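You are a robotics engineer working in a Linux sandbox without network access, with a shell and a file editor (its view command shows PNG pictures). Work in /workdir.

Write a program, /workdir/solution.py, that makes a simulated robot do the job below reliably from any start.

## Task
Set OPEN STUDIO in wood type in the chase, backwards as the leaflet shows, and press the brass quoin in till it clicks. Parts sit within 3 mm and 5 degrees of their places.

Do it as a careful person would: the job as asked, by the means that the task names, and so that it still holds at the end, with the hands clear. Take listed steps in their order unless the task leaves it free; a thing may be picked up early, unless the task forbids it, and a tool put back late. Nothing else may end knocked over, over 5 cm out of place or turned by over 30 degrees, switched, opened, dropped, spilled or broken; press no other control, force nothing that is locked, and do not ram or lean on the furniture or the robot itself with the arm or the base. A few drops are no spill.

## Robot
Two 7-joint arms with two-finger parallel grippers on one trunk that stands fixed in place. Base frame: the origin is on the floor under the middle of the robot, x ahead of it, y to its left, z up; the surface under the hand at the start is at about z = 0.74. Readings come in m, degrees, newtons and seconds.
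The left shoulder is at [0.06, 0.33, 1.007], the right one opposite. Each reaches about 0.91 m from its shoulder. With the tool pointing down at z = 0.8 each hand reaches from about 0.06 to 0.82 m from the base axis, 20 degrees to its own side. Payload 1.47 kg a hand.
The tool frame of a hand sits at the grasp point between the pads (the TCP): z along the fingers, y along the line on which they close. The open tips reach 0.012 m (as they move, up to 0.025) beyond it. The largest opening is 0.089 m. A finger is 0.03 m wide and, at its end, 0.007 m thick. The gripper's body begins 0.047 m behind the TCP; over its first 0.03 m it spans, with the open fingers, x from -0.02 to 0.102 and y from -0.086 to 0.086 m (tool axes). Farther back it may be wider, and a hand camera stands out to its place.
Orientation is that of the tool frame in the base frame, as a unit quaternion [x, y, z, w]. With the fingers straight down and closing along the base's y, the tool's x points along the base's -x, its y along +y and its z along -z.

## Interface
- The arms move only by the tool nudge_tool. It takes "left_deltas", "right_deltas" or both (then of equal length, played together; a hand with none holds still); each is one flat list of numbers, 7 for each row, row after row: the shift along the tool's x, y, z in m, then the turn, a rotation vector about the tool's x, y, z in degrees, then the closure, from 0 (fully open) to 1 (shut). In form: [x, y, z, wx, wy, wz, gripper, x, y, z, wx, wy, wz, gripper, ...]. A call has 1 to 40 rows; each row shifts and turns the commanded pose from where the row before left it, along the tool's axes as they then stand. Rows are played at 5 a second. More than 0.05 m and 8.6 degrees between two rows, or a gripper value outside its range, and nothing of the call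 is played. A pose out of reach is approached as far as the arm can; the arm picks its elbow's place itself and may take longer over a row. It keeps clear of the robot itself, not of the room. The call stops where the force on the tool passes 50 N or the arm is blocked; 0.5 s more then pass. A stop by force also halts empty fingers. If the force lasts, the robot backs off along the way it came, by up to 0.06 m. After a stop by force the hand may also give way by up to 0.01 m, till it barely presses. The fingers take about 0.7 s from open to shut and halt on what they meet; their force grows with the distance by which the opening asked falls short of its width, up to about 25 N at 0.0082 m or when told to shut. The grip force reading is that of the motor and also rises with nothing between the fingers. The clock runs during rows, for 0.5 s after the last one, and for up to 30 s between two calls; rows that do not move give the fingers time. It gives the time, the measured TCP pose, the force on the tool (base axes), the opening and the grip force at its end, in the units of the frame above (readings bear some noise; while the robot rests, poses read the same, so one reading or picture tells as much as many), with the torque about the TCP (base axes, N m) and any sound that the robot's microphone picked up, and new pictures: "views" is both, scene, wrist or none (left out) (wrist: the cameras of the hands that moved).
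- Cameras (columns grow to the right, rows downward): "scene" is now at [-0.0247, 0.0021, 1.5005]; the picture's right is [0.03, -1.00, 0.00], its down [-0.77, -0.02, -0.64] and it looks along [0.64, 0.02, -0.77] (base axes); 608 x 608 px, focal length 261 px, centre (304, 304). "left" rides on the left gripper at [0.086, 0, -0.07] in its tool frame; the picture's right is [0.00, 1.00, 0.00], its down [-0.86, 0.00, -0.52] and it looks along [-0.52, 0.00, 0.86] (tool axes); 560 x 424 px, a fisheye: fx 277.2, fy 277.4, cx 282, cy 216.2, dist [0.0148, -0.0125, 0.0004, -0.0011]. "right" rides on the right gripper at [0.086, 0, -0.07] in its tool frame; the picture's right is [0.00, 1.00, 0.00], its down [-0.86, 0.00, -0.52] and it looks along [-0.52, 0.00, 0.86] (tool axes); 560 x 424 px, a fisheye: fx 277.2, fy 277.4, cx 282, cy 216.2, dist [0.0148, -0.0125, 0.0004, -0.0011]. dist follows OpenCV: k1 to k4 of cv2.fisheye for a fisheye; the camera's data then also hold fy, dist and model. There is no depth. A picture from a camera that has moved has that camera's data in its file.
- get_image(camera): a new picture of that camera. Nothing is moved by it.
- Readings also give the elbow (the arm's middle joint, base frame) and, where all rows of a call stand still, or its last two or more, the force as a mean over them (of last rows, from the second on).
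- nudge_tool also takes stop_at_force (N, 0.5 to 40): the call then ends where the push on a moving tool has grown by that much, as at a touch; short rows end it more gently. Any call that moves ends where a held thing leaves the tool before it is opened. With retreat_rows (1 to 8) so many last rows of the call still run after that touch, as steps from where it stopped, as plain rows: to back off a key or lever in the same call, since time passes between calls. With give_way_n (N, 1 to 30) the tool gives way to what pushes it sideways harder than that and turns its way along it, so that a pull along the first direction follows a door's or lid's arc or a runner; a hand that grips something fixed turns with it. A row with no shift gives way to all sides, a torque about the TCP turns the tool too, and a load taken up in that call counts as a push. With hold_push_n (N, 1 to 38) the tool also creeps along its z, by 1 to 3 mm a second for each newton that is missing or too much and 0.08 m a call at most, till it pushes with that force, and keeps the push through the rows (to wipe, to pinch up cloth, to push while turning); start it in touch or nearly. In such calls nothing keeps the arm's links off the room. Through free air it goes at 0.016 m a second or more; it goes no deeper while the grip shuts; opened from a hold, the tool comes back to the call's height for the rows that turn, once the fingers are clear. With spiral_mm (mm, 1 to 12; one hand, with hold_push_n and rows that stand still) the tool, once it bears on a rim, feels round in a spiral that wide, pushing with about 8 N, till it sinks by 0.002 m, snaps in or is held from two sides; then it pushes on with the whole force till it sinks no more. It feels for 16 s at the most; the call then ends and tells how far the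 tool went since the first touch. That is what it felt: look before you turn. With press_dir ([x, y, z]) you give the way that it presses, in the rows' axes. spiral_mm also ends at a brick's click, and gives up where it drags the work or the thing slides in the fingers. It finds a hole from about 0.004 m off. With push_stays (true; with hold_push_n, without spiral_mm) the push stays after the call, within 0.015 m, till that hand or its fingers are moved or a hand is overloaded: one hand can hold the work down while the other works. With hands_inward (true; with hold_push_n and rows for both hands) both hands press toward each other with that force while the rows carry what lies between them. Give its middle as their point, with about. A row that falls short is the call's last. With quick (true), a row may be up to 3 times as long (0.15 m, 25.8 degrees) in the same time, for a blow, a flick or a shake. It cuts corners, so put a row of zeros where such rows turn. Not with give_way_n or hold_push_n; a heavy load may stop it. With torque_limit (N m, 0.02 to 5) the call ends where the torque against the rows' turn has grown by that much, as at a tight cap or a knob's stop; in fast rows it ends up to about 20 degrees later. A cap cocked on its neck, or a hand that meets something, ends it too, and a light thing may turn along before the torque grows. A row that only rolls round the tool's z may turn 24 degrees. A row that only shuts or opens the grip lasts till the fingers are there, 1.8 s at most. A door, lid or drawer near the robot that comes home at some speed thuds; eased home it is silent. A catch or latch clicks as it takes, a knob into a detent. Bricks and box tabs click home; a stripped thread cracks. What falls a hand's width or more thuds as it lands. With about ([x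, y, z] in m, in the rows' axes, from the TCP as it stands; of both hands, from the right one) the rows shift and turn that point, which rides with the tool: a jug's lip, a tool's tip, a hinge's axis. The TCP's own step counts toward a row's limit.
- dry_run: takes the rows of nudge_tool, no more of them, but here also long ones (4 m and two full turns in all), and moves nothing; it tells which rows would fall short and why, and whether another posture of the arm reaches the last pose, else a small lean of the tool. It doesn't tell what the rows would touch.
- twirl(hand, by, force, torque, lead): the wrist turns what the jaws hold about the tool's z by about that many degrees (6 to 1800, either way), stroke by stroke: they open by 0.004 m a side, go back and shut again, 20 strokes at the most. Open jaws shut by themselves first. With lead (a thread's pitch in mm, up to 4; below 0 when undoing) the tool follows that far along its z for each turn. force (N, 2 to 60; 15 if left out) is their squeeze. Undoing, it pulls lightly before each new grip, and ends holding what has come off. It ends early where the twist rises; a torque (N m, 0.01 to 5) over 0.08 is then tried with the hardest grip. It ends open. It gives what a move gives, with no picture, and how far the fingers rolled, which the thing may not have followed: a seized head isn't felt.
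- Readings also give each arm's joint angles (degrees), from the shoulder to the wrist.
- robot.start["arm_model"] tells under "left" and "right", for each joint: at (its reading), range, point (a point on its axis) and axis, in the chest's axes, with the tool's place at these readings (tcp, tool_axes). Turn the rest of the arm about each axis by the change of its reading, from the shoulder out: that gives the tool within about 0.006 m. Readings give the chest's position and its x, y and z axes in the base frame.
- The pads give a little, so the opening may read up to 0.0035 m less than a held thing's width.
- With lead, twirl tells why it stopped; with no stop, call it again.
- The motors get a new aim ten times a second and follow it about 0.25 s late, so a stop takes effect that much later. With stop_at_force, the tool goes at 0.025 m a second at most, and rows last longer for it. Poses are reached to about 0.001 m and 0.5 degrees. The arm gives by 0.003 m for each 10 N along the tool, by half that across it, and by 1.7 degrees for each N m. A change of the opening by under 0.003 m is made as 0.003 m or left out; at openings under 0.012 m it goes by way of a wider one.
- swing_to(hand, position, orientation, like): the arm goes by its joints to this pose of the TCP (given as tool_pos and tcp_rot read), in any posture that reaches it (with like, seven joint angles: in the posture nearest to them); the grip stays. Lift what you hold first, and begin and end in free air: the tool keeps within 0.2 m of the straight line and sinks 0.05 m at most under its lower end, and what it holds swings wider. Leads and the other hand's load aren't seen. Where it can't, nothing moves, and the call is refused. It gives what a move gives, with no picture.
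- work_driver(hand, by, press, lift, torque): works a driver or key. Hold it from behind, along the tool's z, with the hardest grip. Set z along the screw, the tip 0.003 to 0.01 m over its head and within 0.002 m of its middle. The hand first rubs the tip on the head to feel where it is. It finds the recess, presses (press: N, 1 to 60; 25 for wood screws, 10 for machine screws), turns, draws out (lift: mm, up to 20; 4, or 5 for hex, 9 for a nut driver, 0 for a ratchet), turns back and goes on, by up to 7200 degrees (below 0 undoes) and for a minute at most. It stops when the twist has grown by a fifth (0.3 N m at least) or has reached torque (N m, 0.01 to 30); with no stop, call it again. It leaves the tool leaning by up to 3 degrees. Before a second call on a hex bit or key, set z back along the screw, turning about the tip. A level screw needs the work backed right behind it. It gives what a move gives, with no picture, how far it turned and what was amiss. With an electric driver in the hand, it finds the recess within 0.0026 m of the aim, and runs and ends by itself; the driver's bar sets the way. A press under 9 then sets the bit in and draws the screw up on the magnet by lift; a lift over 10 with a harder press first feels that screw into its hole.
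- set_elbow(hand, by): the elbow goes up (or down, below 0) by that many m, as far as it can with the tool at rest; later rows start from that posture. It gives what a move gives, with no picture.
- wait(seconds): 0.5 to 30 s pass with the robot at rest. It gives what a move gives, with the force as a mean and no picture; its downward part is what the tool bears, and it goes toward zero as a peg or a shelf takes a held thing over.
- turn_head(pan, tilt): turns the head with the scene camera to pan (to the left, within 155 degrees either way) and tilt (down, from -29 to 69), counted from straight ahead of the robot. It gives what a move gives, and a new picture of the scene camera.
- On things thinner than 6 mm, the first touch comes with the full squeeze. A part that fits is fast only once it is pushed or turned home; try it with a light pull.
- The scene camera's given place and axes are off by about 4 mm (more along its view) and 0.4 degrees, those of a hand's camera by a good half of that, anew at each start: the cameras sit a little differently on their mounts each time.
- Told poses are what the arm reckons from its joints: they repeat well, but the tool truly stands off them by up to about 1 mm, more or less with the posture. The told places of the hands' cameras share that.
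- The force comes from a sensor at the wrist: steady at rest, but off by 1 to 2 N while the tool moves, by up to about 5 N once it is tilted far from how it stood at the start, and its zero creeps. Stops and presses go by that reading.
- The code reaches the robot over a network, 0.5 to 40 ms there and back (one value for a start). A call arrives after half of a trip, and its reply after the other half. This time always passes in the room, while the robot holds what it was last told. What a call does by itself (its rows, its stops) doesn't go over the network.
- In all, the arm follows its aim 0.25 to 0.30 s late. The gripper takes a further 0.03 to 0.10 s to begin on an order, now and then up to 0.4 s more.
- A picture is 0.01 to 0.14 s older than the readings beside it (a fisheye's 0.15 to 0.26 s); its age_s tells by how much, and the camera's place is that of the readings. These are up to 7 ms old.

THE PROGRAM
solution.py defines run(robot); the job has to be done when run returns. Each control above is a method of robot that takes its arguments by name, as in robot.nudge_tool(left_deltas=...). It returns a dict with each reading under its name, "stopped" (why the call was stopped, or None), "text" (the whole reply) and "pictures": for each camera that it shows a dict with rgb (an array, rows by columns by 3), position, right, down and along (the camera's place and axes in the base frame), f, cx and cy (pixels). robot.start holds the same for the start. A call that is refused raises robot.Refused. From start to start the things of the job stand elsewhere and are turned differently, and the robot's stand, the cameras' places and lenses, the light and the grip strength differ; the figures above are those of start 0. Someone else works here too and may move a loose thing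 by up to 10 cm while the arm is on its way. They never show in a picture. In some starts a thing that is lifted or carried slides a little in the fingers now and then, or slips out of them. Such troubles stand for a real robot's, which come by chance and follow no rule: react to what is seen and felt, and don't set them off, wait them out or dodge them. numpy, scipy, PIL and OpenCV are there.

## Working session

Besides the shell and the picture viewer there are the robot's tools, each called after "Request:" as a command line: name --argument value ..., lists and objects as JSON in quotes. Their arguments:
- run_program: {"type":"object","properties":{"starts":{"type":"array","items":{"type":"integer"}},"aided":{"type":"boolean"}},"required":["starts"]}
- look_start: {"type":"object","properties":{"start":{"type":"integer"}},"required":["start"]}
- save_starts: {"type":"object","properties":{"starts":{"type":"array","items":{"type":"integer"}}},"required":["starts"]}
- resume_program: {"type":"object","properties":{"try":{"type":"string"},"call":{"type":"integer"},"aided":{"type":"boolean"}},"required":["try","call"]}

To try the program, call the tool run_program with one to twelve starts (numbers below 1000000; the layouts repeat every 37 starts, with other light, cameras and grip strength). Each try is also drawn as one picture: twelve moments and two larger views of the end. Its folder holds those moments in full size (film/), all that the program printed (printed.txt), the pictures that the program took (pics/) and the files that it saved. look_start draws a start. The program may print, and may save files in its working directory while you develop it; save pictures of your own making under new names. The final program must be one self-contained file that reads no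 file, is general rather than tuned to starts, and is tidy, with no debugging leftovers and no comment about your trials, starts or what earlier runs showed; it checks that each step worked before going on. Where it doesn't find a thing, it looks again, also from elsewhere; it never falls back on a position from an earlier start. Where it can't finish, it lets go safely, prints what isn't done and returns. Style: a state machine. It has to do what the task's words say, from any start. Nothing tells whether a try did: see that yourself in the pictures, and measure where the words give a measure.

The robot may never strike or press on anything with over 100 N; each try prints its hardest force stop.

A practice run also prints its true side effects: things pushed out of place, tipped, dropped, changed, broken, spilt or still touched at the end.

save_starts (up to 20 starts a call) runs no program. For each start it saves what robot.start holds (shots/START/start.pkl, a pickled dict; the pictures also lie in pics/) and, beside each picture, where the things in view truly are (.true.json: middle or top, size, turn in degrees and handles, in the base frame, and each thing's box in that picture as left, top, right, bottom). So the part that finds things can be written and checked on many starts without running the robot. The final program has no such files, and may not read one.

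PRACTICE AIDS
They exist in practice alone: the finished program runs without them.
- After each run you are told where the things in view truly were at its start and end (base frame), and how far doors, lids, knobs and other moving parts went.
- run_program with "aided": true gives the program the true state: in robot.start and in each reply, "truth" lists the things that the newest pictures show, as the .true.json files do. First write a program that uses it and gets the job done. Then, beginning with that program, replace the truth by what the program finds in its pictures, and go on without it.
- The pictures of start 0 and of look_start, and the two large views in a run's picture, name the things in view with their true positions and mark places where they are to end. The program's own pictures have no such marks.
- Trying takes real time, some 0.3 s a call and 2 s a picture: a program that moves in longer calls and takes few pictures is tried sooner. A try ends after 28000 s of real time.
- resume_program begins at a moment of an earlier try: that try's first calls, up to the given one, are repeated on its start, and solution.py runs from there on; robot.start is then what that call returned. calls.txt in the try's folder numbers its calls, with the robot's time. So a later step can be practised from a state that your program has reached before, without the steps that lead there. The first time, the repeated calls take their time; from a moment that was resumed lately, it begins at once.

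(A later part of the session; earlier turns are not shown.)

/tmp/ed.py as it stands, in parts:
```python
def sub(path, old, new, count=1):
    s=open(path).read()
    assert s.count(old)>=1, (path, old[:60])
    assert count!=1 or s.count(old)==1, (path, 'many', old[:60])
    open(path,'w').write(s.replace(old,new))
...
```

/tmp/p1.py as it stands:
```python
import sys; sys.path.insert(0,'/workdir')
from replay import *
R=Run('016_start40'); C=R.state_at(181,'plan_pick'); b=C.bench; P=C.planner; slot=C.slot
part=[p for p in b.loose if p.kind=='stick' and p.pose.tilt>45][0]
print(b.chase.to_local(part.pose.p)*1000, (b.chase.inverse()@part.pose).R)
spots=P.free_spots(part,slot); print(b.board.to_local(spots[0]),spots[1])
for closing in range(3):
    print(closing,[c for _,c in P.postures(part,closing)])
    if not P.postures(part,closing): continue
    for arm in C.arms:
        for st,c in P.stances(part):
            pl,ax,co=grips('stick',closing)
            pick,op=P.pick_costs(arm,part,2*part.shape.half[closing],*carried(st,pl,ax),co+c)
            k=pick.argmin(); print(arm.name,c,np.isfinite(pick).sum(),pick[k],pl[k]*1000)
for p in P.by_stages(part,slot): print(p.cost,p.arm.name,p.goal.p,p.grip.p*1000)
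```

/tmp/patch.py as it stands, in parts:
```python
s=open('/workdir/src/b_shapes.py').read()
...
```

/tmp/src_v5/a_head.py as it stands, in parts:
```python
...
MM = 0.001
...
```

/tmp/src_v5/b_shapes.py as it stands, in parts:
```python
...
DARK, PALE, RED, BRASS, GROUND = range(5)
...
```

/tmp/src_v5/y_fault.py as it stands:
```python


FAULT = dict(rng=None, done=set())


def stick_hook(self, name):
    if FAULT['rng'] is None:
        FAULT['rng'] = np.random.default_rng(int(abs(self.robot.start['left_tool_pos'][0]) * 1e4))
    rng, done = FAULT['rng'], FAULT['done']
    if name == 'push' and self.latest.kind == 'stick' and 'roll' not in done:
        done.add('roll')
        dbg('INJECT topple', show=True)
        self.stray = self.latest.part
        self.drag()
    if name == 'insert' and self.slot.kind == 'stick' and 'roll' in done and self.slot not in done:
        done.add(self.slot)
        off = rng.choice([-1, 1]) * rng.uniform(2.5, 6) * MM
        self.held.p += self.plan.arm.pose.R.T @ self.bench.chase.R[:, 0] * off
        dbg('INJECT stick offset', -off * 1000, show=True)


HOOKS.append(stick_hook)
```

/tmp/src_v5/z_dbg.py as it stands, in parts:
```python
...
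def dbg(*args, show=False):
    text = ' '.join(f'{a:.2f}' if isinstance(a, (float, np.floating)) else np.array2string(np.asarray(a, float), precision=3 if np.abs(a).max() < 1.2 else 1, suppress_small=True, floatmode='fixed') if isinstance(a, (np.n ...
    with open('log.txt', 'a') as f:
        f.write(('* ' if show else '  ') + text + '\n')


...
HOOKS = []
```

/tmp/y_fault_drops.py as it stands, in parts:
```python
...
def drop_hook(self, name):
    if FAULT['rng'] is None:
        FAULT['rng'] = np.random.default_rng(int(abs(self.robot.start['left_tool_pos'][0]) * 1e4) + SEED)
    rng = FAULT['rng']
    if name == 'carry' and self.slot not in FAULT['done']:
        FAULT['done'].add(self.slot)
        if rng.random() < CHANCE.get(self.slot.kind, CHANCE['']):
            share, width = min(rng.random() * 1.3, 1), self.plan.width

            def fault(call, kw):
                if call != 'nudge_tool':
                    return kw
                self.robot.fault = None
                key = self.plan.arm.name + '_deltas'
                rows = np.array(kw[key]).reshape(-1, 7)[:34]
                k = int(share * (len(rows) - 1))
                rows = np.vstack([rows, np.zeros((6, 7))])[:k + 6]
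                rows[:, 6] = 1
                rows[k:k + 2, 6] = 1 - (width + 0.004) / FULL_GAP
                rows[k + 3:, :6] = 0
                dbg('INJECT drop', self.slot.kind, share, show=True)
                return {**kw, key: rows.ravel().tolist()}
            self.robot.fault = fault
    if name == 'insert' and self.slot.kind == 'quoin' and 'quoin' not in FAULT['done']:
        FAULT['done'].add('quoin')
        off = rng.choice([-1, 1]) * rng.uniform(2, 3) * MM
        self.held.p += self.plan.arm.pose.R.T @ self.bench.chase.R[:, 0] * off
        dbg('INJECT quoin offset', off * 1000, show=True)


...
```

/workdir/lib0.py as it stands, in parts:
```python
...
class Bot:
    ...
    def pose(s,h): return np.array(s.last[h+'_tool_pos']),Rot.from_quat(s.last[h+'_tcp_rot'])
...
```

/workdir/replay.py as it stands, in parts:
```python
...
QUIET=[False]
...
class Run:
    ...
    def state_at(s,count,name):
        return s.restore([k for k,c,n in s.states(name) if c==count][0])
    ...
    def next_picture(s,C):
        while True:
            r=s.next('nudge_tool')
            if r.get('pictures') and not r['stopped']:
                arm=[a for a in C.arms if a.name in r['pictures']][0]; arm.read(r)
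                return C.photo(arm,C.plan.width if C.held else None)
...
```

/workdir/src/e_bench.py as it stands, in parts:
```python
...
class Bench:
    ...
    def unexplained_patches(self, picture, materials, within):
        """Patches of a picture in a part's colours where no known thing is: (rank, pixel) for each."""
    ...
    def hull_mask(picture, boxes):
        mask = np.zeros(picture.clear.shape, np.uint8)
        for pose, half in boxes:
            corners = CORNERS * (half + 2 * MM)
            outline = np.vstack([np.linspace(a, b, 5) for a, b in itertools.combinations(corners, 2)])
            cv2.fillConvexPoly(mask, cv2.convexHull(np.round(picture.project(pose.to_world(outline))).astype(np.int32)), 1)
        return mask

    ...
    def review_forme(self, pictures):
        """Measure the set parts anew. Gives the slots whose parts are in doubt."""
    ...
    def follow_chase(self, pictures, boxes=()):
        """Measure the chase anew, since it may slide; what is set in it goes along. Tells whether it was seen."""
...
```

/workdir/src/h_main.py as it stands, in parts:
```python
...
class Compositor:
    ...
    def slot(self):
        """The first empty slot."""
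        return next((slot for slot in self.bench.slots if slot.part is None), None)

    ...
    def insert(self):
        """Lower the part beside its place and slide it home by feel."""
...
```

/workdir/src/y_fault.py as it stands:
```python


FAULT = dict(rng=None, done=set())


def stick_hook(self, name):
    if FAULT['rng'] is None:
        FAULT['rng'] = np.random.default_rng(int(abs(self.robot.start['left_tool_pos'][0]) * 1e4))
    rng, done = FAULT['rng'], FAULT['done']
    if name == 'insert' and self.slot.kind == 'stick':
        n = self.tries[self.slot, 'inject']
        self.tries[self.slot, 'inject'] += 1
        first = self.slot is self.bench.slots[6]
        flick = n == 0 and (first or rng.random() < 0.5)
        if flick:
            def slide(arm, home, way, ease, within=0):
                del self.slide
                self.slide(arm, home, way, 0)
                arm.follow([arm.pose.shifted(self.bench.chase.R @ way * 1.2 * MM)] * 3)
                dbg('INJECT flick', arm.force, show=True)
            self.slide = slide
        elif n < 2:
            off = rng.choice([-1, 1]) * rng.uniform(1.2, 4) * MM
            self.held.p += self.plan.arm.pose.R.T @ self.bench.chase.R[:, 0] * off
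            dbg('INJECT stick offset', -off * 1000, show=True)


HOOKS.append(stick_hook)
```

```bash
cd /workdir && python3 /tmp/p1.py | grep -E '^[0-9]+\.[0-9]+ ' | sort -n | uniq | head -5; cat /tmp/y_fault_drops.py > src/y_fault.py; cat >> src/y_fault.py <<'E'


def stick_hook(self, name):
    rng = FAULT['rng']
    if name == 'insert' and self.slot.kind == 'stick':
        n = self.tries[self.slot, 'inject']
        self.tries[self.slot, 'inject'] += 1
        if n == 0 and rng.random() < 0.7:
            off = rng.choice([-1, 1]) * rng.uniform(2.5, 6) * MM
            self.held.p += self.plan.arm.pose.R.T @ self.bench.chase.R[:, 0] * off
            dbg('INJECT stick offset', -off * 1000, show=True)


HOOKS.append(stick_hook)
E
sed -i "s/^SEED, CHANCE = .*/SEED, CHANCE = 1, {'': 0.4, 'stick': 0.85, 'quoin': 0.6}/" src/y_fault.py; python3 - <<'E'
import sys; sys.path.insert(0,'/tmp')
from ed import *
sub('/workdir/src/y_fault.py',"'quoin' not in FAULT['done']:","'quoin' not in FAULT['done'] and False:")
E
sh build_fault.sh
```

```text
22.008240534420562 right [ 0.58 -0.31  0.76] [43.3  23.58  0.  ]
22.606656226330315 left [0.54 0.14 0.76] [43.3  23.58  0.  ]
23.898609186931967 right [ 0.58 -0.31  0.76] [27.3  25.08  0.  ]
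24.090326912064445 right [ 0.58 -0.31  0.76] [43.3  23.58  0.  ]
24.433408082378133 left [0.54 0.14 0.76] [27.3  25.08  0.  ]
```

Request:
run_program --starts '[40,39,41,45,46,48]'

```text
start 40: the program ran to its end; ended at 1602 s after 519 calls; force stops 0; side effects: none; picture: runs/017_start40/film.png
truly, at the start (base frame, m): wooden spacer middle [0.517, 0.178, 0.761], turned -130.0 degrees; letter o type middle [0.716, -0.261, 0.764], turned 73.0 degrees; letter p type middle [0.55, 0.326, 0.764], turned 157.0 degrees; letter e type middle [0.73, -0.176, 0.764], turned -7.0 degrees; letter n type middle [0.413, 0.094, 0.752], turned -90.0 degrees; wooden spacer middle [0.526, -0.38, 0.761], turned 32.0 degrees; furniture stick middle [0.694, 0.195, 0.761], turned 94.0 degrees; letter s type middle [0.64, 0.165, 0.764], turned -100.0 degrees; letter t type middle [0.689, -0.111, 0.764], turned -91.0 degrees; letter u type middle [0.523, -0.459, 0.764], turned 35.0 degrees; letter d type middle [0.421, 0.181, 0.752], turned 125.0 degrees; letter i type middle [0.418, -0.227, 0.752], turned 112.0 degrees; letter o type middle [0.726, -0.025, 0.764], turned 151.0 degrees; furniture stick middle [0.406, -0.364, 0.756], turned 154.0 degrees; spring quoin middle [0.641, 0.099, 0.763], turned 55.0 degrees; iron chase middle [0.54, -0.07, 0.759], turned -90.0 degrees
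truly, at the end (base frame, m): wooden spacer middle [0.586, -0.002, 0.765], turned 90.0 degrees; letter o type middle [0.53, -0.008, 0.768], turned 90.0 degrees; letter p type middle [0.586, -0.084, 0.768], turned -90.0 degrees; letter e type middle [0.586, -0.057, 0.768], turned -90.0 degrees; letter n type middle [0.586, -0.029, 0.768], turned 90.0 degrees; wooden spacer middle [0.586, -0.139, 0.765], turned -90.0 degrees; furniture stick middle [0.471, 0.021, 0.776], turned -52.0 degrees; letter s type middle [0.53, -0.136, 0.768], turned -90.0 degrees; letter t type middle [0.53, -0.11, 0.768], turned -90.0 degrees; letter u type middle [0.529, -0.082, 0.768], turned -90.0 degrees; letter d type middle [0.529, -0.052, 0.768], turned -90.0 degrees; letter o type middle [0.586, -0.113, 0.768], turned 90.0 degrees; furniture stick middle [0.558, -0.071, 0.765], turned -90.0 degrees; spring quoin middle [0.641, 0.099, 0.763], turned 54.0 degrees; watercolour block middle [0.48, -0.6, 0.748], turned -105.0 degrees; watercolour block middle [0.55, -0.6, 0.748], turned -73.0 degrees
Not done: the I was not found.

start 39: the program ran to its end; ended at 1138 s after 388 calls; force stops 0; side effects: none; picture: runs/017_start39/film.png
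truly, at the start (base frame, m): wooden spacer middle [0.674, -0.071, 0.761], turned -179.0 degrees; letter o type middle [0.636, -0.513, 0.764], turned -18.0 degrees; letter p type middle [0.725, 0.017, 0.764], turned 15.0 degrees; letter e type middle [0.723, -0.284, 0.764], turned -34.0 degrees; letter n type middle [0.527, 0.183, 0.764], turned -11.0 degrees; wooden spacer middle [0.413, -0.33, 0.749], turned 149.0 degrees; furniture stick middle [0.705, 0.095, 0.761], turned 171.0 degrees; letter s type middle [0.591, 0.001, 0.764], turned -31.0 degrees; letter t type middle [0.719, -0.446, 0.764], turned -113.0 degrees; letter u type middle [0.508, -0.559, 0.764], turned 117.0 degrees; letter d type middle [0.392, 0.085, 0.752], turned -159.0 degrees; letter i type middle [0.71, -0.363, 0.764], turned 113.0 degrees; letter o type middle [0.511, 0.019, 0.764], turned 49.0 degrees; furniture stick middle [0.64, -0.39, 0.761], turned -89.0 degrees; spring quoin middle [0.714, -0.187, 0.763], turned -43.0 degrees; iron chase middle [0.54, -0.17, 0.759], turned -90.0 degrees
truly, at the end (base frame, m): wooden spacer middle [0.586, -0.239, 0.765], turned 90.0 degrees; letter o type middle [0.636, -0.513, 0.764], turned -18.0 degrees; letter p type middle [0.586, -0.184, 0.768], turned -90.0 degrees; letter e type middle [0.586, -0.157, 0.768], turned -90.0 degrees; letter n type middle [0.586, -0.129, 0.768], turned 90.0 degrees; wooden spacer middle [0.586, -0.102, 0.765], turned -90.0 degrees; furniture stick middle [0.705, 0.095, 0.761], turned 171.0 degrees; letter s type middle [0.53, -0.236, 0.768], turned 90.0 degrees; letter t type middle [0.53, -0.21, 0.768], turned -90.0 degrees; letter u type middle [0.53, -0.182, 0.768], turned -90.0 degrees; letter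 d type middle [0.53, -0.151, 0.768], turned -90.0 degrees; letter i type middle [0.515, -0.127, 0.768], turned -93.0 degrees; letter o type middle [0.586, -0.213, 0.768], turned -90.0 degrees; furniture stick middle [0.558, -0.171, 0.765], turned 90.0 degrees; spring quoin middle [0.714, -0.187, 0.763], turned -43.0 degrees; watercolour block middle [0.48, -0.7, 0.748], turned -105.0 degrees
Not done: the I was not found.

start 41: the program ran to its end; ended at 1221 s after 424 calls; force stops 0; side effects: none; picture: runs/017_start41/film.png
truly, at the start (base frame, m): wooden spacer middle [0.516, 0.156, 0.761], turned -29.0 degrees; letter o type middle [0.461, -0.26, 0.752], turned -117.0 degrees; letter p type middle [0.769, -0.25, 0.764], turned 45.0 degrees; letter e type middle [0.675, -0.546, 0.764], turned -139.0 degrees; letter n type middle [0.759, -0.004, 0.764], turned -84.0 degrees; wooden spacer middle [0.64, -0.316, 0.761], turned -123.0 degrees; furniture stick middle [0.704, 0.166, 0.761], turned 72.0 degrees; letter s type middle [0.458, 0.039, 0.752], turned 37.0 degrees; letter t type middle [0.47, -0.342, 0.752], turned 12.0 degrees; letter u type middle [0.535, -0.551, 0.764], turned 143.0 degrees; letter d type middle [0.724, -0.125, 0.764], turned -50.0 degrees; letter i type middle [0.562, -0.495, 0.764], turned -102.0 degrees; letter o type middle [0.579, 0.157, 0.764], turned 167.0 degrees; furniture stick middle [0.697, -0.371, 0.761], turned -83.0 degrees; spring quoin middle [0.732, -0.066, 0.763], turned 28.0 degrees; iron chase middle [0.59, -0.17, 0.759], turned -90.0 degrees
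truly, at the end (base frame, m): wooden spacer middle [0.636, -0.102, 0.765], turned -90.0 degrees; letter o type middle [0.636, -0.213, 0.768], turned 90.0 degrees; letter p type middle [0.636, -0.184, 0.768], turned -90.0 degrees; letter e type middle [0.636, -0.157, 0.768], turned -90.0 degrees; letter n type middle [0.636, -0.129, 0.768], turned -90.0 degrees; wooden spacer middle [0.636, -0.239, 0.765], turned 90.0 degrees; furniture stick middle [0.552, -0.169, 0.765], turned 90.0 degrees; letter s type middle [0.58, -0.236, 0.768], turned -90.0 degrees; letter t type middle [0.58, -0.21, 0.768], turned -90.0 degrees; letter u type middle [0.58, -0.182, 0.768], turned -90.0 degrees; letter d type middle [0.58, -0.152, 0.768], turned -90.0 degrees; letter i type middle [0.58, -0.13, 0.768], turned -90.0 degrees; letter o type middle [0.58, -0.107, 0.768], turned -90.0 degrees; furniture stick middle [0.608, -0.17, 0.765], turned -90.0 degrees; spring quoin middle [0.534, -0.17, 0.767], turned -90.0 degrees; watercolour block middle [0.53, -0.7, 0.748], turned -105.0 degrees
The forme is set and the quoin has clicked.

start 45: the program ran to its end; ended at 989 s after 315 calls; force stops 0; side effects: none; picture: runs/017_start45/film.png
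truly, at the start (base frame, m): wooden spacer middle [0.557, 0.149, 0.761], turned 69.0 degrees; letter o type middle [0.401, -0.258, 0.752], turned -51.0 degrees; letter p type middle [0.426, 0.334, 0.752], turned -175.0 degrees; letter e type middle [0.606, -0.157, 0.764], turned 112.0 degrees; letter n type middle [0.435, 0.248, 0.758], turned -142.0 degrees; wooden spacer middle [0.461, -0.359, 0.761], turned 177.0 degrees; furniture stick middle [0.721, 0.248, 0.761], turned -70.0 degrees; letter s type middle [0.546, 0.364, 0.764], turned -82.0 degrees; letter t type middle [0.694, 0.015, 0.764], turned -97.0 degrees; letter u type middle [0.593, -0.285, 0.764], turned -15.0 degrees; letter d type middle [0.407, 0.101, 0.752], turned -75.0 degrees; letter i type middle [0.415, -0.177, 0.752], turned -116.0 degrees; letter o type middle [0.534, 0.204, 0.764], turned -25.0 degrees; furniture stick middle [0.547, -0.317, 0.761], turned 95.0 degrees; spring quoin middle [0.704, -0.217, 0.763], turned 46.0 degrees; iron chase middle [0.54, -0.02, 0.759], turned -90.0 degrees
truly, at the end (base frame, m): wooden spacer middle [0.586, 0.047, 0.765], turned -90.0 degrees; letter o type middle [0.586, -0.063, 0.768], turned 90.0 degrees; letter p type middle [0.586, -0.034, 0.768], turned -90.0 degrees; letter e type middle [0.586, -0.007, 0.768], turned -90.0 degrees; letter n type middle [0.586, 0.021, 0.768], turned -90.0 degrees; wooden spacer middle [0.586, -0.089, 0.765], turned -90.0 degrees; furniture stick middle [0.721, 0.248, 0.761], turned -70.0 degrees; letter s type middle [0.529, -0.086, 0.768], turned 90.0 degrees; letter t type middle [0.53, -0.06, 0.768], turned -90.0 degrees; letter u type middle [0.494, -0.058, 0.78], turned 63.0 degrees; letter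 d type middle [0.407, 0.101, 0.752], turned -75.0 degrees; letter i type middle [0.415, -0.177, 0.752], turned -116.0 degrees; letter o type middle [0.534, 0.204, 0.764], turned -24.0 degrees; furniture stick middle [0.558, -0.02, 0.765], turned -90.0 degrees; spring quoin middle [0.704, -0.217, 0.763], turned 46.0 degrees; watercolour block middle [0.48, -0.55, 0.748], turned -105.0 degrees
Not done: the U was not found.

start 46: the program ran to its end; ended at 1477 s after 479 calls; force stops 0; side effects: none; picture: runs/017_start46/film.png
truly, at the start (base frame, m): wooden spacer middle [0.633, 0.253, 0.761], turned 63.0 degrees; letter o type middle [0.558, -0.518, 0.764], turned 14.0 degrees; letter p type middle [0.697, -0.086, 0.764], turned -48.0 degrees; letter e type middle [0.47, -0.319, 0.764], turned -98.0 degrees; letter n type middle [0.424, -0.022, 0.752], turned 89.0 degrees; wooden spacer middle [0.724, -0.153, 0.761], turned 16.0 degrees; furniture stick middle [0.473, 0.262, 0.761], turned -155.0 degrees; letter s type middle [0.445, 0.067, 0.76], turned -85.0 degrees; letter t type middle [0.391, -0.352, 0.752], turned 26.0 degrees; letter u type middle [0.7, -0.376, 0.764], turned -19.0 degrees; letter d type middle [0.687, 0.15, 0.764], turned -36.0 degrees; letter i type middle [0.504, -0.505, 0.764], turned 97.0 degrees; letter o type middle [0.39, 0.134, 0.752], turned -49.0 degrees; furniture stick middle [0.643, -0.278, 0.761], turned 28.0 degrees; spring quoin middle [0.48, -0.377, 0.763], turned -97.0 degrees; iron chase middle [0.54, -0.12, 0.759], turned -90.0 degrees
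truly, at the end (base frame, m): wooden spacer middle [0.586, -0.189, 0.765], turned 90.0 degrees; letter o type middle [0.53, -0.057, 0.768], turned -90.0 degrees; letter p type middle [0.586, -0.134, 0.768], turned -90.0 degrees; letter e type middle [0.586, -0.107, 0.768], turned -90.0 degrees; letter n type middle [0.586, -0.079, 0.768], turned 90.0 degrees; wooden spacer middle [0.586, -0.051, 0.765], turned 90.0 degrees; furniture stick middle [0.502, -0.121, 0.765], turned 90.0 degrees; letter s type middle [0.53, -0.186, 0.768], turned 90.0 degrees; letter t type middle [0.53, -0.16, 0.768], turned -90.0 degrees; letter u type middle [0.53, -0.132, 0.768], turned -90.0 degrees; letter d type middle [0.53, -0.102, 0.768], turned -90.0 degrees; letter i type middle [0.53, -0.08, 0.768], turned -90.0 degrees; letter o type middle [0.586, -0.163, 0.768], turned 90.0 degrees; furniture stick middle [0.558, -0.119, 0.765], turned -90.0 degrees; spring quoin middle [0.484, -0.12, 0.767], turned 90.0 degrees; watercolour block middle [0.48, -0.65, 0.748], turned -105.0 degrees
The forme is set and the quoin has clicked.

start 48: the program ran to its end; ended at 1678 s after 550 calls; force stops 0; side effects: none; picture: runs/017_start48/film.png
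truly, at the start (base frame, m): wooden spacer middle [0.625, 0.208, 0.761], turned -108.0 degrees; letter o type middle [0.787, -0.402, 0.764], turned -106.0 degrees; letter p type middle [0.765, 0.037, 0.764], turned -80.0 degrees; letter e type middle [0.542, -0.534, 0.764], turned 46.0 degrees; letter n type middle [0.452, -0.072, 0.752], turned -171.0 degrees; wooden spacer middle [0.475, -0.336, 0.749], turned 97.0 degrees; furniture stick middle [0.707, 0.158, 0.761], turned 83.0 degrees; letter s type middle [0.538, 0.178, 0.764], turned -133.0 degrees; letter t type middle [0.477, -0.388, 0.752], turned 104.0 degrees; letter u type middle [0.472, -0.545, 0.752], turned -55.0 degrees; letter d type middle [0.487, 0.015, 0.758], turned -17.0 degrees; letter i type middle [0.668, -0.519, 0.764], turned 166.0 degrees; letter o type middle [0.727, -0.045, 0.764], turned -176.0 degrees; furniture stick middle [0.597, -0.42, 0.761], turned -11.0 degrees; spring quoin middle [0.706, -0.32, 0.763], turned -37.0 degrees; iron chase middle [0.59, -0.17, 0.759], turned -90.0 degrees
truly, at the end (base frame, m): wooden spacer middle [0.636, -0.239, 0.765], turned -90.0 degrees; letter o type middle [0.58, -0.107, 0.768], turned -90.0 degrees; letter p type middle [0.636, -0.184, 0.768], turned -90.0 degrees; letter e type middle [0.636, -0.157, 0.768], turned -90.0 degrees; letter n type middle [0.636, -0.129, 0.768], turned -90.0 degrees; wooden spacer middle [0.636, -0.102, 0.765], turned 90.0 degrees; furniture stick middle [0.552, -0.169, 0.765], turned -90.0 degrees; letter s type middle [0.58, -0.236, 0.768], turned -90.0 degrees; letter t type middle [0.58, -0.21, 0.768], turned -90.0 degrees; letter u type middle [0.58, -0.182, 0.768], turned -90.0 degrees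; letter d type middle [0.58, -0.152, 0.768], turned -90.0 degrees; letter i type middle [0.58, -0.13, 0.768], turned 90.0 degrees; letter o type middle [0.636, -0.213, 0.768], turned 90.0 degrees; furniture stick middle [0.608, -0.169, 0.765], turned -90.0 degrees; spring quoin middle [0.534, -0.17, 0.767], turned 90.0 degrees; watercolour block middle [0.53, -0.7, 0.748], turned -105.0 degrees
The forme is set and the quoin has clicked.
```

```bash
cd /workdir; cat > /tmp/key2.sh <<'E'
for r in "$@"; do echo "== $r"; awk '/^  [a-z_]+ [0-9]+ [0-9]+s$/ {c=$2} /^\*/ {print c, $0}' /workdir/runs/$r/log.txt | grep -vE 'forme|touched|heard|push 22|lost stopped' | awk '$3=="plan" && !/rest/ {printf "%s(%s %.1f) ", $4, substr($5,1,1), $6; next} {print}' | cut -c1-150; done
E
sh /tmp/key2.sh 017_start40 017_start39 017_start45
```

```text
== 017_start40
3 * chase [ 0.540 -0.070  0.756] found P D I U N S T O O E stick/6 spacer spacer stick quoin
spacer(r 0.2) 18 * missed 0.00
spacer(r 0.2) 23 * not there
24 * around 4 P D I U N S T O O E stick/6 spacer stick quoin spacer
spacer(r 0.2) O(r 1.8) 50 * INJECT drop O 0.97
51 * lost None 0.00
53 * around 4 P D I U N S T O E stick/6 spacer stick quoin O
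57 * plan O right 26.12 [ 0.570 -0.105  0.767] tool [-91.6  -0.0  -0.0] tip [ 0.0  0.0 -4.5] rest
O(r 0.1) P(l 0.1) 90 * INJECT drop P 1
91 * lost None 0.00
93 * around 4 D I U N S T O E stick/6 spacer stick quoin P
97 * take over P
E(r 1.0) N(r 0.1) 141 * INJECT drop N 0.76
142 * lost None 0.00
144 * around 4 D I U S T O stick/6 spacer stick quoin N
148 * plan N right 25.40 [ 0.554 -0.015  0.767] tool [90.7 -0.0 -0.0] tip [ 0.0  0.0 -4.5] rest
N(r 0.1) spacer(r 1.7) 182 * INJECT drop spacer 0.34
183 * lost None 0.00
185 * around 4 D I U S T O stick/6 stick quoin spacer
spacer(r 1.5) stick(l 2.2) 214 * INJECT drop stick 0.42
215 * lost None 0.00
217 * around 4 D I U S T O stick/6 quoin stick/88
stick(r 2.5) 228 * INJECT stick offset -4.78
249 * seat -0.07
S(l 1.7) T(r 1.0) U(r 0.8) D(r 2.5) 325 * INJECT drop D 0.12
326 * lost None 0.00
328 * around 4 I O quoin stick/88 D stick/90
D(l 2.5) I(l 1.6) 369 * INJECT drop I 0.32
370 * lost None 0.00
372 * around 4 O quoin stick/90 I/90
376 * plan I left 10.66 [ 0.378 -0.150  0.747] tool [85.0 15.0  0.0] tip [0.0 0.0 3.0] rest
385 * around 4 O quoin stick/90 I
I(r 1.6) 396 * lost None 0.03
398 * around 4 O quoin stick/90 I
I(r 1.6) O(r 4.0) 426 * INJECT drop O 0.26
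427 * lost None 0.00
429 * around 4 quoin stick/90 O
O(r 0.7) 453 * plan stick left 19.69 [0.589 0.123 0.759] tool [-161.0   -0.0    0.0] tip [ 0.0 -3.0  0.0] rest
stick(l 5.3) 468 * INJECT drop stick 0.66
469 * lost None 0.00
471 * around 4 quoin
475 * chase [ 0.539 -0.070  0.756] found stick/14 quoin
492 * chase [ 0.541 -0.070  0.756] found stick/14 quoin
505 * chase [ 0.540 -0.070  0.756] found stick/14 quoin
== 017_start39
3 * chase [ 0.540 -0.169  0.754] found D O U S N O I T E P spacer stick spacer stick quoin
spacer(r 0.2) O(r 0.1) P(l 1.8) 66 * INJECT drop P 0.80
67 * lost None 0.00
69 * around 4 D O U S N I T E spacer stick stick quoin P/14
P(r 0.5) E(r 0.1) N(l 0.5) spacer(r 1.5) stick(r 2.2) 154 * INJECT stick offset -5.19
154 * lower False [-0.219  0.799  0.128]
177 * seat -0.07
S(r 0.5) 198 * INJECT drop S 0.26
199 * lost None 0.00
201 * around 4 D O U I T stick quoin S
S(r 2.1) T(r 1.1) 236 * INJECT drop T 0.79
237 * lost None 0.00
239 * around 4 D O U I stick quoin T/17 S/1
243 * take over S
245 * lower False [-0.3  0.3 29.5]
T(r 1.3) U(r 0.8) 271 * INJECT drop U 1
272 * lost None 0.00
274 * around 4 D O I stick quoin U
278 * plan U right 26.49 [ 0.513 -0.171  0.768] tool [-90.3  -0.2  -0.4] tip [ 0.000  0.000 -0.000] rest
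U(r 0.8) D(r 0.9) I(r 1.6) 337 * INJECT drop I 1
338 * lost None 0.00
340 * around 4 O stick quoin
344 * chase [ 0.539 -0.169  0.756] found O stick quoin
361 * chase [ 0.540 -0.170  0.755] found O stick quoin
374 * chase [ 0.540 -0.169  0.755] found O stick quoin
== 017_start45
3 * chase [ 0.540 -0.020  0.756] found P O S D N/16 I U E O T spacer spacer stick stick quoin
spacer(r 0.2) O(r 0.1) P(l 0.1) E(r 0.1) 77 * INJECT drop E 0.88
78 * lost None 0.00
80 * around 4 S D N/16 I U O T spacer stick stick quoin E/90
84 * plan E right 9.70 [0.527 0.038 0.768] tool [109.1  15.0   0.0] tip [4.0 0.0 7.5] rest
E(r 0.1) N(r 0.6) 116 * INJECT drop N 0.02
117 * lost None 0.00
119 * around 4 S D I U O T spacer stick stick quoin N/90
125 * plan N left 8.42 [0.417 0.236 0.761] tool [-99.6 -60.0  -0.0] tip [ 0.0  2.0 -1.5] rest
N(l 0.1) spacer(l 1.5) 159 * INJECT drop spacer 0.10
160 * lost None 0.00
162 * around 4 S D I U O T stick stick quoin spacer
spacer(l 1.5) stick(r 2.2) 190 * INJECT drop stick 1
191 * lost None 0.00
193 * around 4 S D I U O T stick quoin stick
197 * take over stick
S(l 0.5) T(l 2.6) U(r 0.8) 263 * INJECT drop U 0.72
264 * lost None 0.00
266 * around 4 D I O stick quoin
270 * chase [ 0.541 -0.020  0.755] found D I O stick quoin
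287 * chase [ 0.541 -0.021  0.756] found O I D spacer stick quoin
301 * chase [ 0.540 -0.021  0.756] found D I O stick quoin
```

```bash
cd /workdir && cat > /tmp/m.py <<'E'
import sys; sys.path.insert(0,'/workdir')
from replay import *
# usage: m.py RUN:call,call RUN:call ... (3 per row)
ims=[]
for a in sys.argv[1:]:
    n,cs=a.split(':'); R=Run(n)
    for c in map(int,cs.split(',')):
        k,f=min(((int(k.split('_')[0]),v) for k,v in R.files.items() if int(k.split('_')[0])>=c))
        im=cv2.imread(f)[:380]; cv2.putText(im,f'{n[4:]} {k}',(5,375),0,.6,(255,255,255),2); ims.append(im)
while len(ims)%3: ims.append(ims[0]*0)
cv2.imwrite('/tmp/o.png',np.vstack([np.hstack(ims[i:i+3]) for i in range(0,len(ims),3)]))
E
python3 /tmp/m.py 017_start40:395,399,400,404,409,414 017_start39:341,342,343 017_start45:267,268,269; sed -n '/^  carry 39[0-9]/,/plan O right/p' runs/017_start40/log.txt | grep -v 'forme [^I]' | cut -c1-170
```

```text
(no output)
```

View /tmp/o.png

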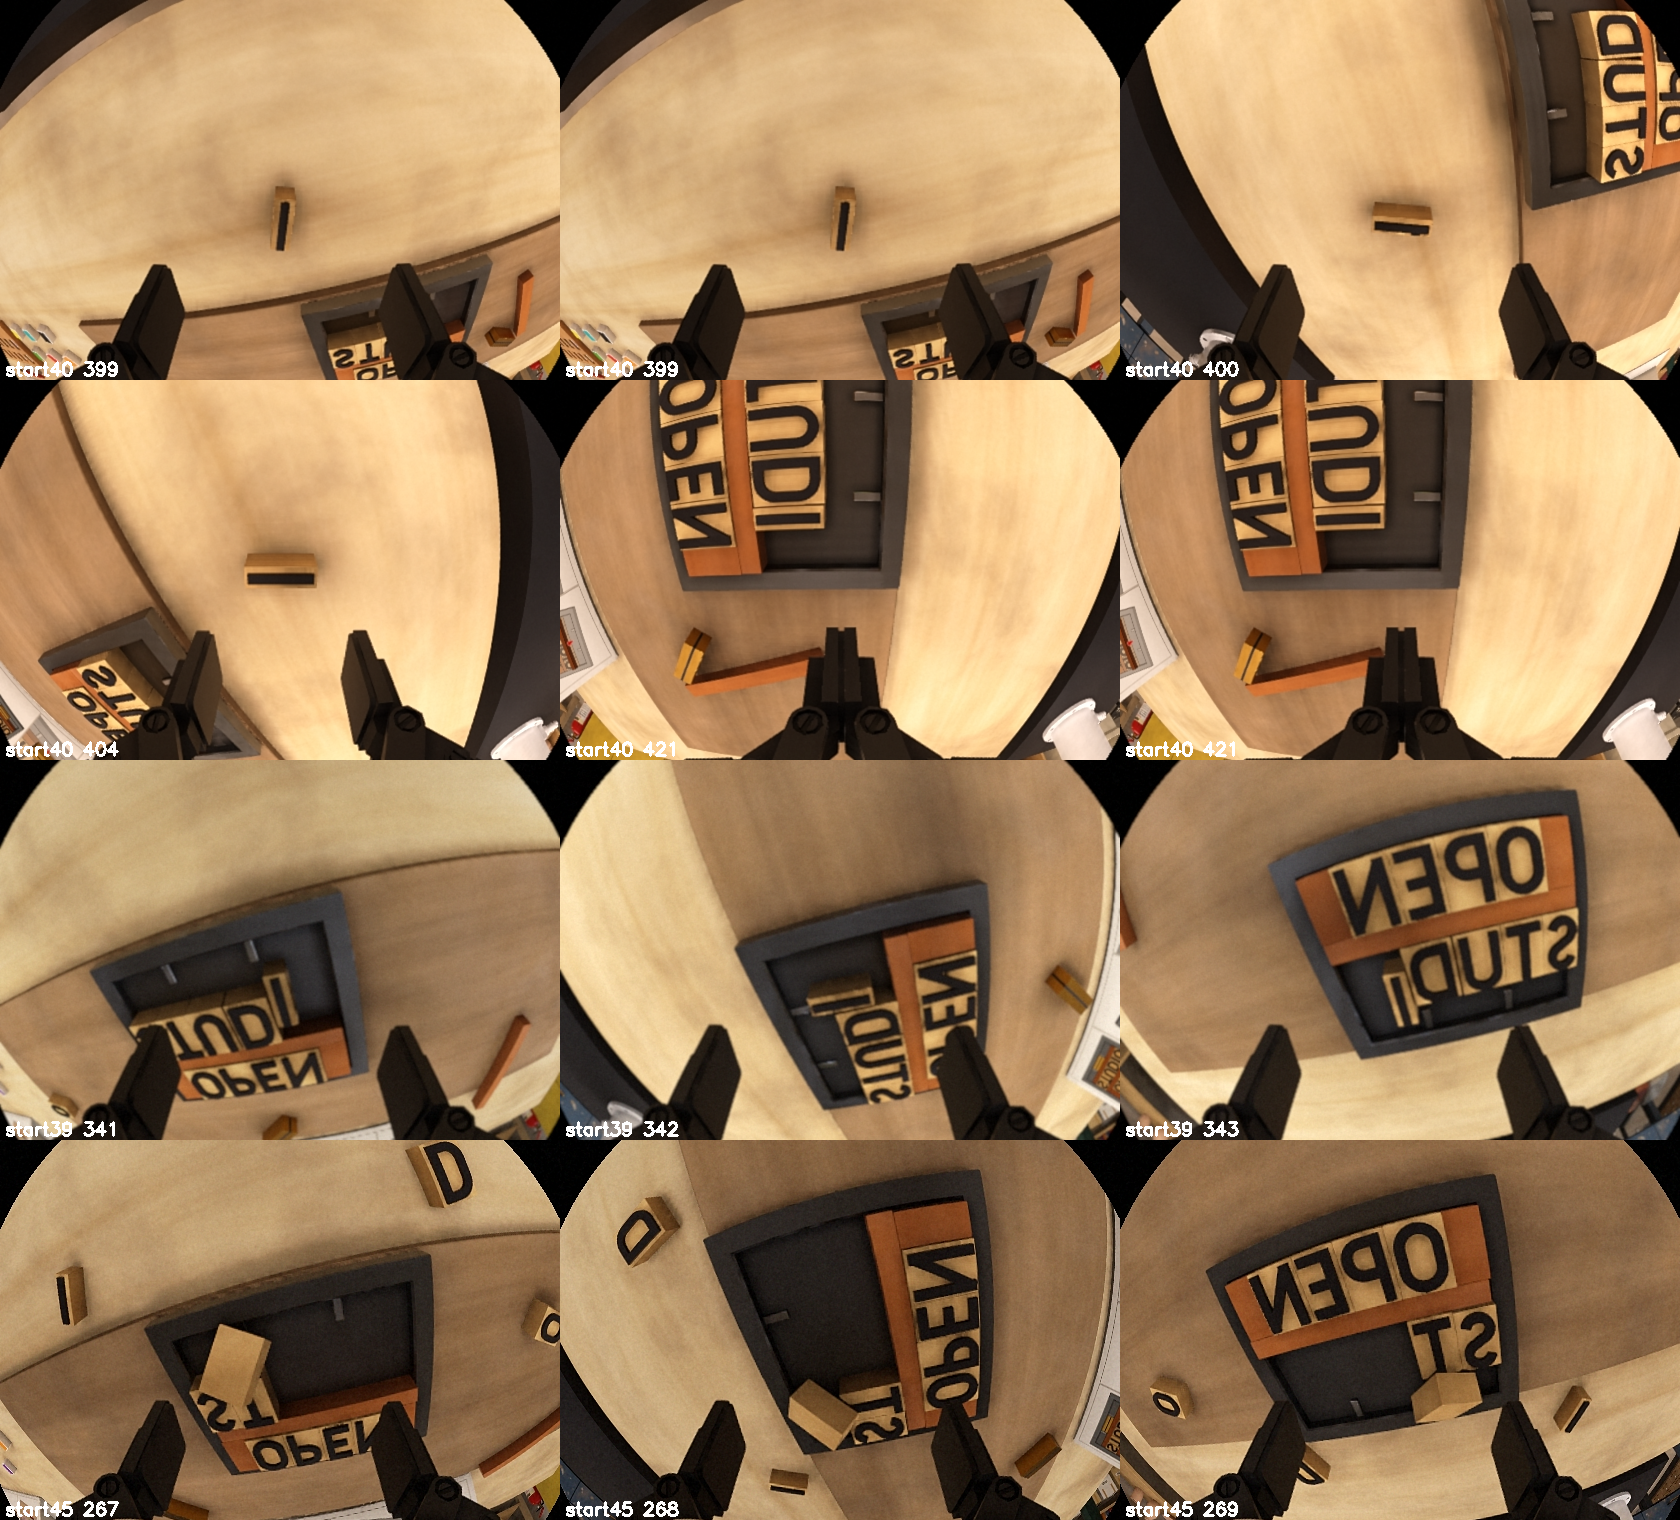

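```bash
cd /workdir && python3 /tmp/m.py 017_start40:467,472,473,474,475,480; sed -n '/^  look_around 471/,/survey/p' runs/017_start40/log.txt | cut -c1-170; cat > /tmp/la.py <<'E'
import sys; sys.path.insert(0,'/workdir')
from replay import *
def setup(name,call):
    R=Run(name); C=R.state_at(call,'look_around'); b=C.bench
    pics=[R.next_picture(C) for _ in range(4)]
    return R,C,b,pics
if __name__=='__main__':
    R,C,b,pics=setup(sys.argv[1],int(sys.argv[2])); QUIET[0]=True
    b.follow_chase(pics); print([s.kind for s in b.review_forme(pics)])
    ims=[]
    for k,p in enumerate(pics):
        pat=b.unexplained_patches(p,(DARK,PALE),0.3); print(k,[(round(r,2),px) for r,px in pat])
        im=p.rgb.copy(); sh=np.stack([p.shares[RED],p.shares[PALE],p.shares[DARK]],-1); sh=(sh*255).astype(np.uint8)
        sh[b.hull_mask(p,[q.box for q in b.loose+b.in_forme])>0]//=3
        for r,px in pat: cv2.circle(sh,tuple(int(v) for v in px),4,(255,255,255),-1)
        ims.append(sh[:380,:,::-1])
    cv2.imwrite('/tmp/a.png',np.vstack([np.hstack(ims[:2]),np.hstack(ims[2:])]))
E
python3 /tmp/la.py 017_start39 340; cp /tmp/a.png /tmp/b.png; python3 /tmp/la.py 017_start45 266; python3 -c "
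import cv2,numpy as np
cv2.imwrite('/tmp/a.png',np.vstack([cv2.imread('/tmp/b.png'),cv2.imread('/tmp/a.png')]))"
```

```text
  look_around 471 261s
    follow 0.65 1364
    forme spacer [-0.528 -1.120] 0.38 0.99 0.70
    forme O [-1.027 -0.428] -0.05 0.54 0.77
    forme P [-1.3 -0.6] -0.11 0.54 0.74
    forme E [-1.3 -0.6] 0.01 0.49 0.64
    forme N [-1.122 -0.649] -0.22 0.48 0.73
    forme spacer [-2.2 -0.8] -0.02 0.96 0.70
    forme stick [0.361 0.212] 0.05 0.93 0.72
    forme S [-0.210 -0.817] 0.35 0.47 0.71
    forme T [-0.410 -0.985] 0.39 0.63 0.67
    forme U [-0.3 -1.7] 0.39 0.55 0.68
    forme D [-0.4 -1.9] -0.05 0.29 0.58
*   forme I [-0.5 -1.2] -0.23 -0.22 0.38
*   forme O [-0.688 -0.925] 0.01 0.18 0.61
* around 4 quoin
  choose 475 297s
  plan_pick 475 297s
  survey 475 297s
[]
0 []
1 []
2 [(np.float64(0.19), array([279.39, 231.29]))]
3 []
[]
0 [(np.float64(0.18), array([235.19, 207.34]))]
1 [(np.float64(0.22), array([257.81, 274.18]))]
2 [(np.float64(0.21), array([325.26, 260.09]))]
3 [(np.float64(0.18), array([313.84, 206.74]))]
```

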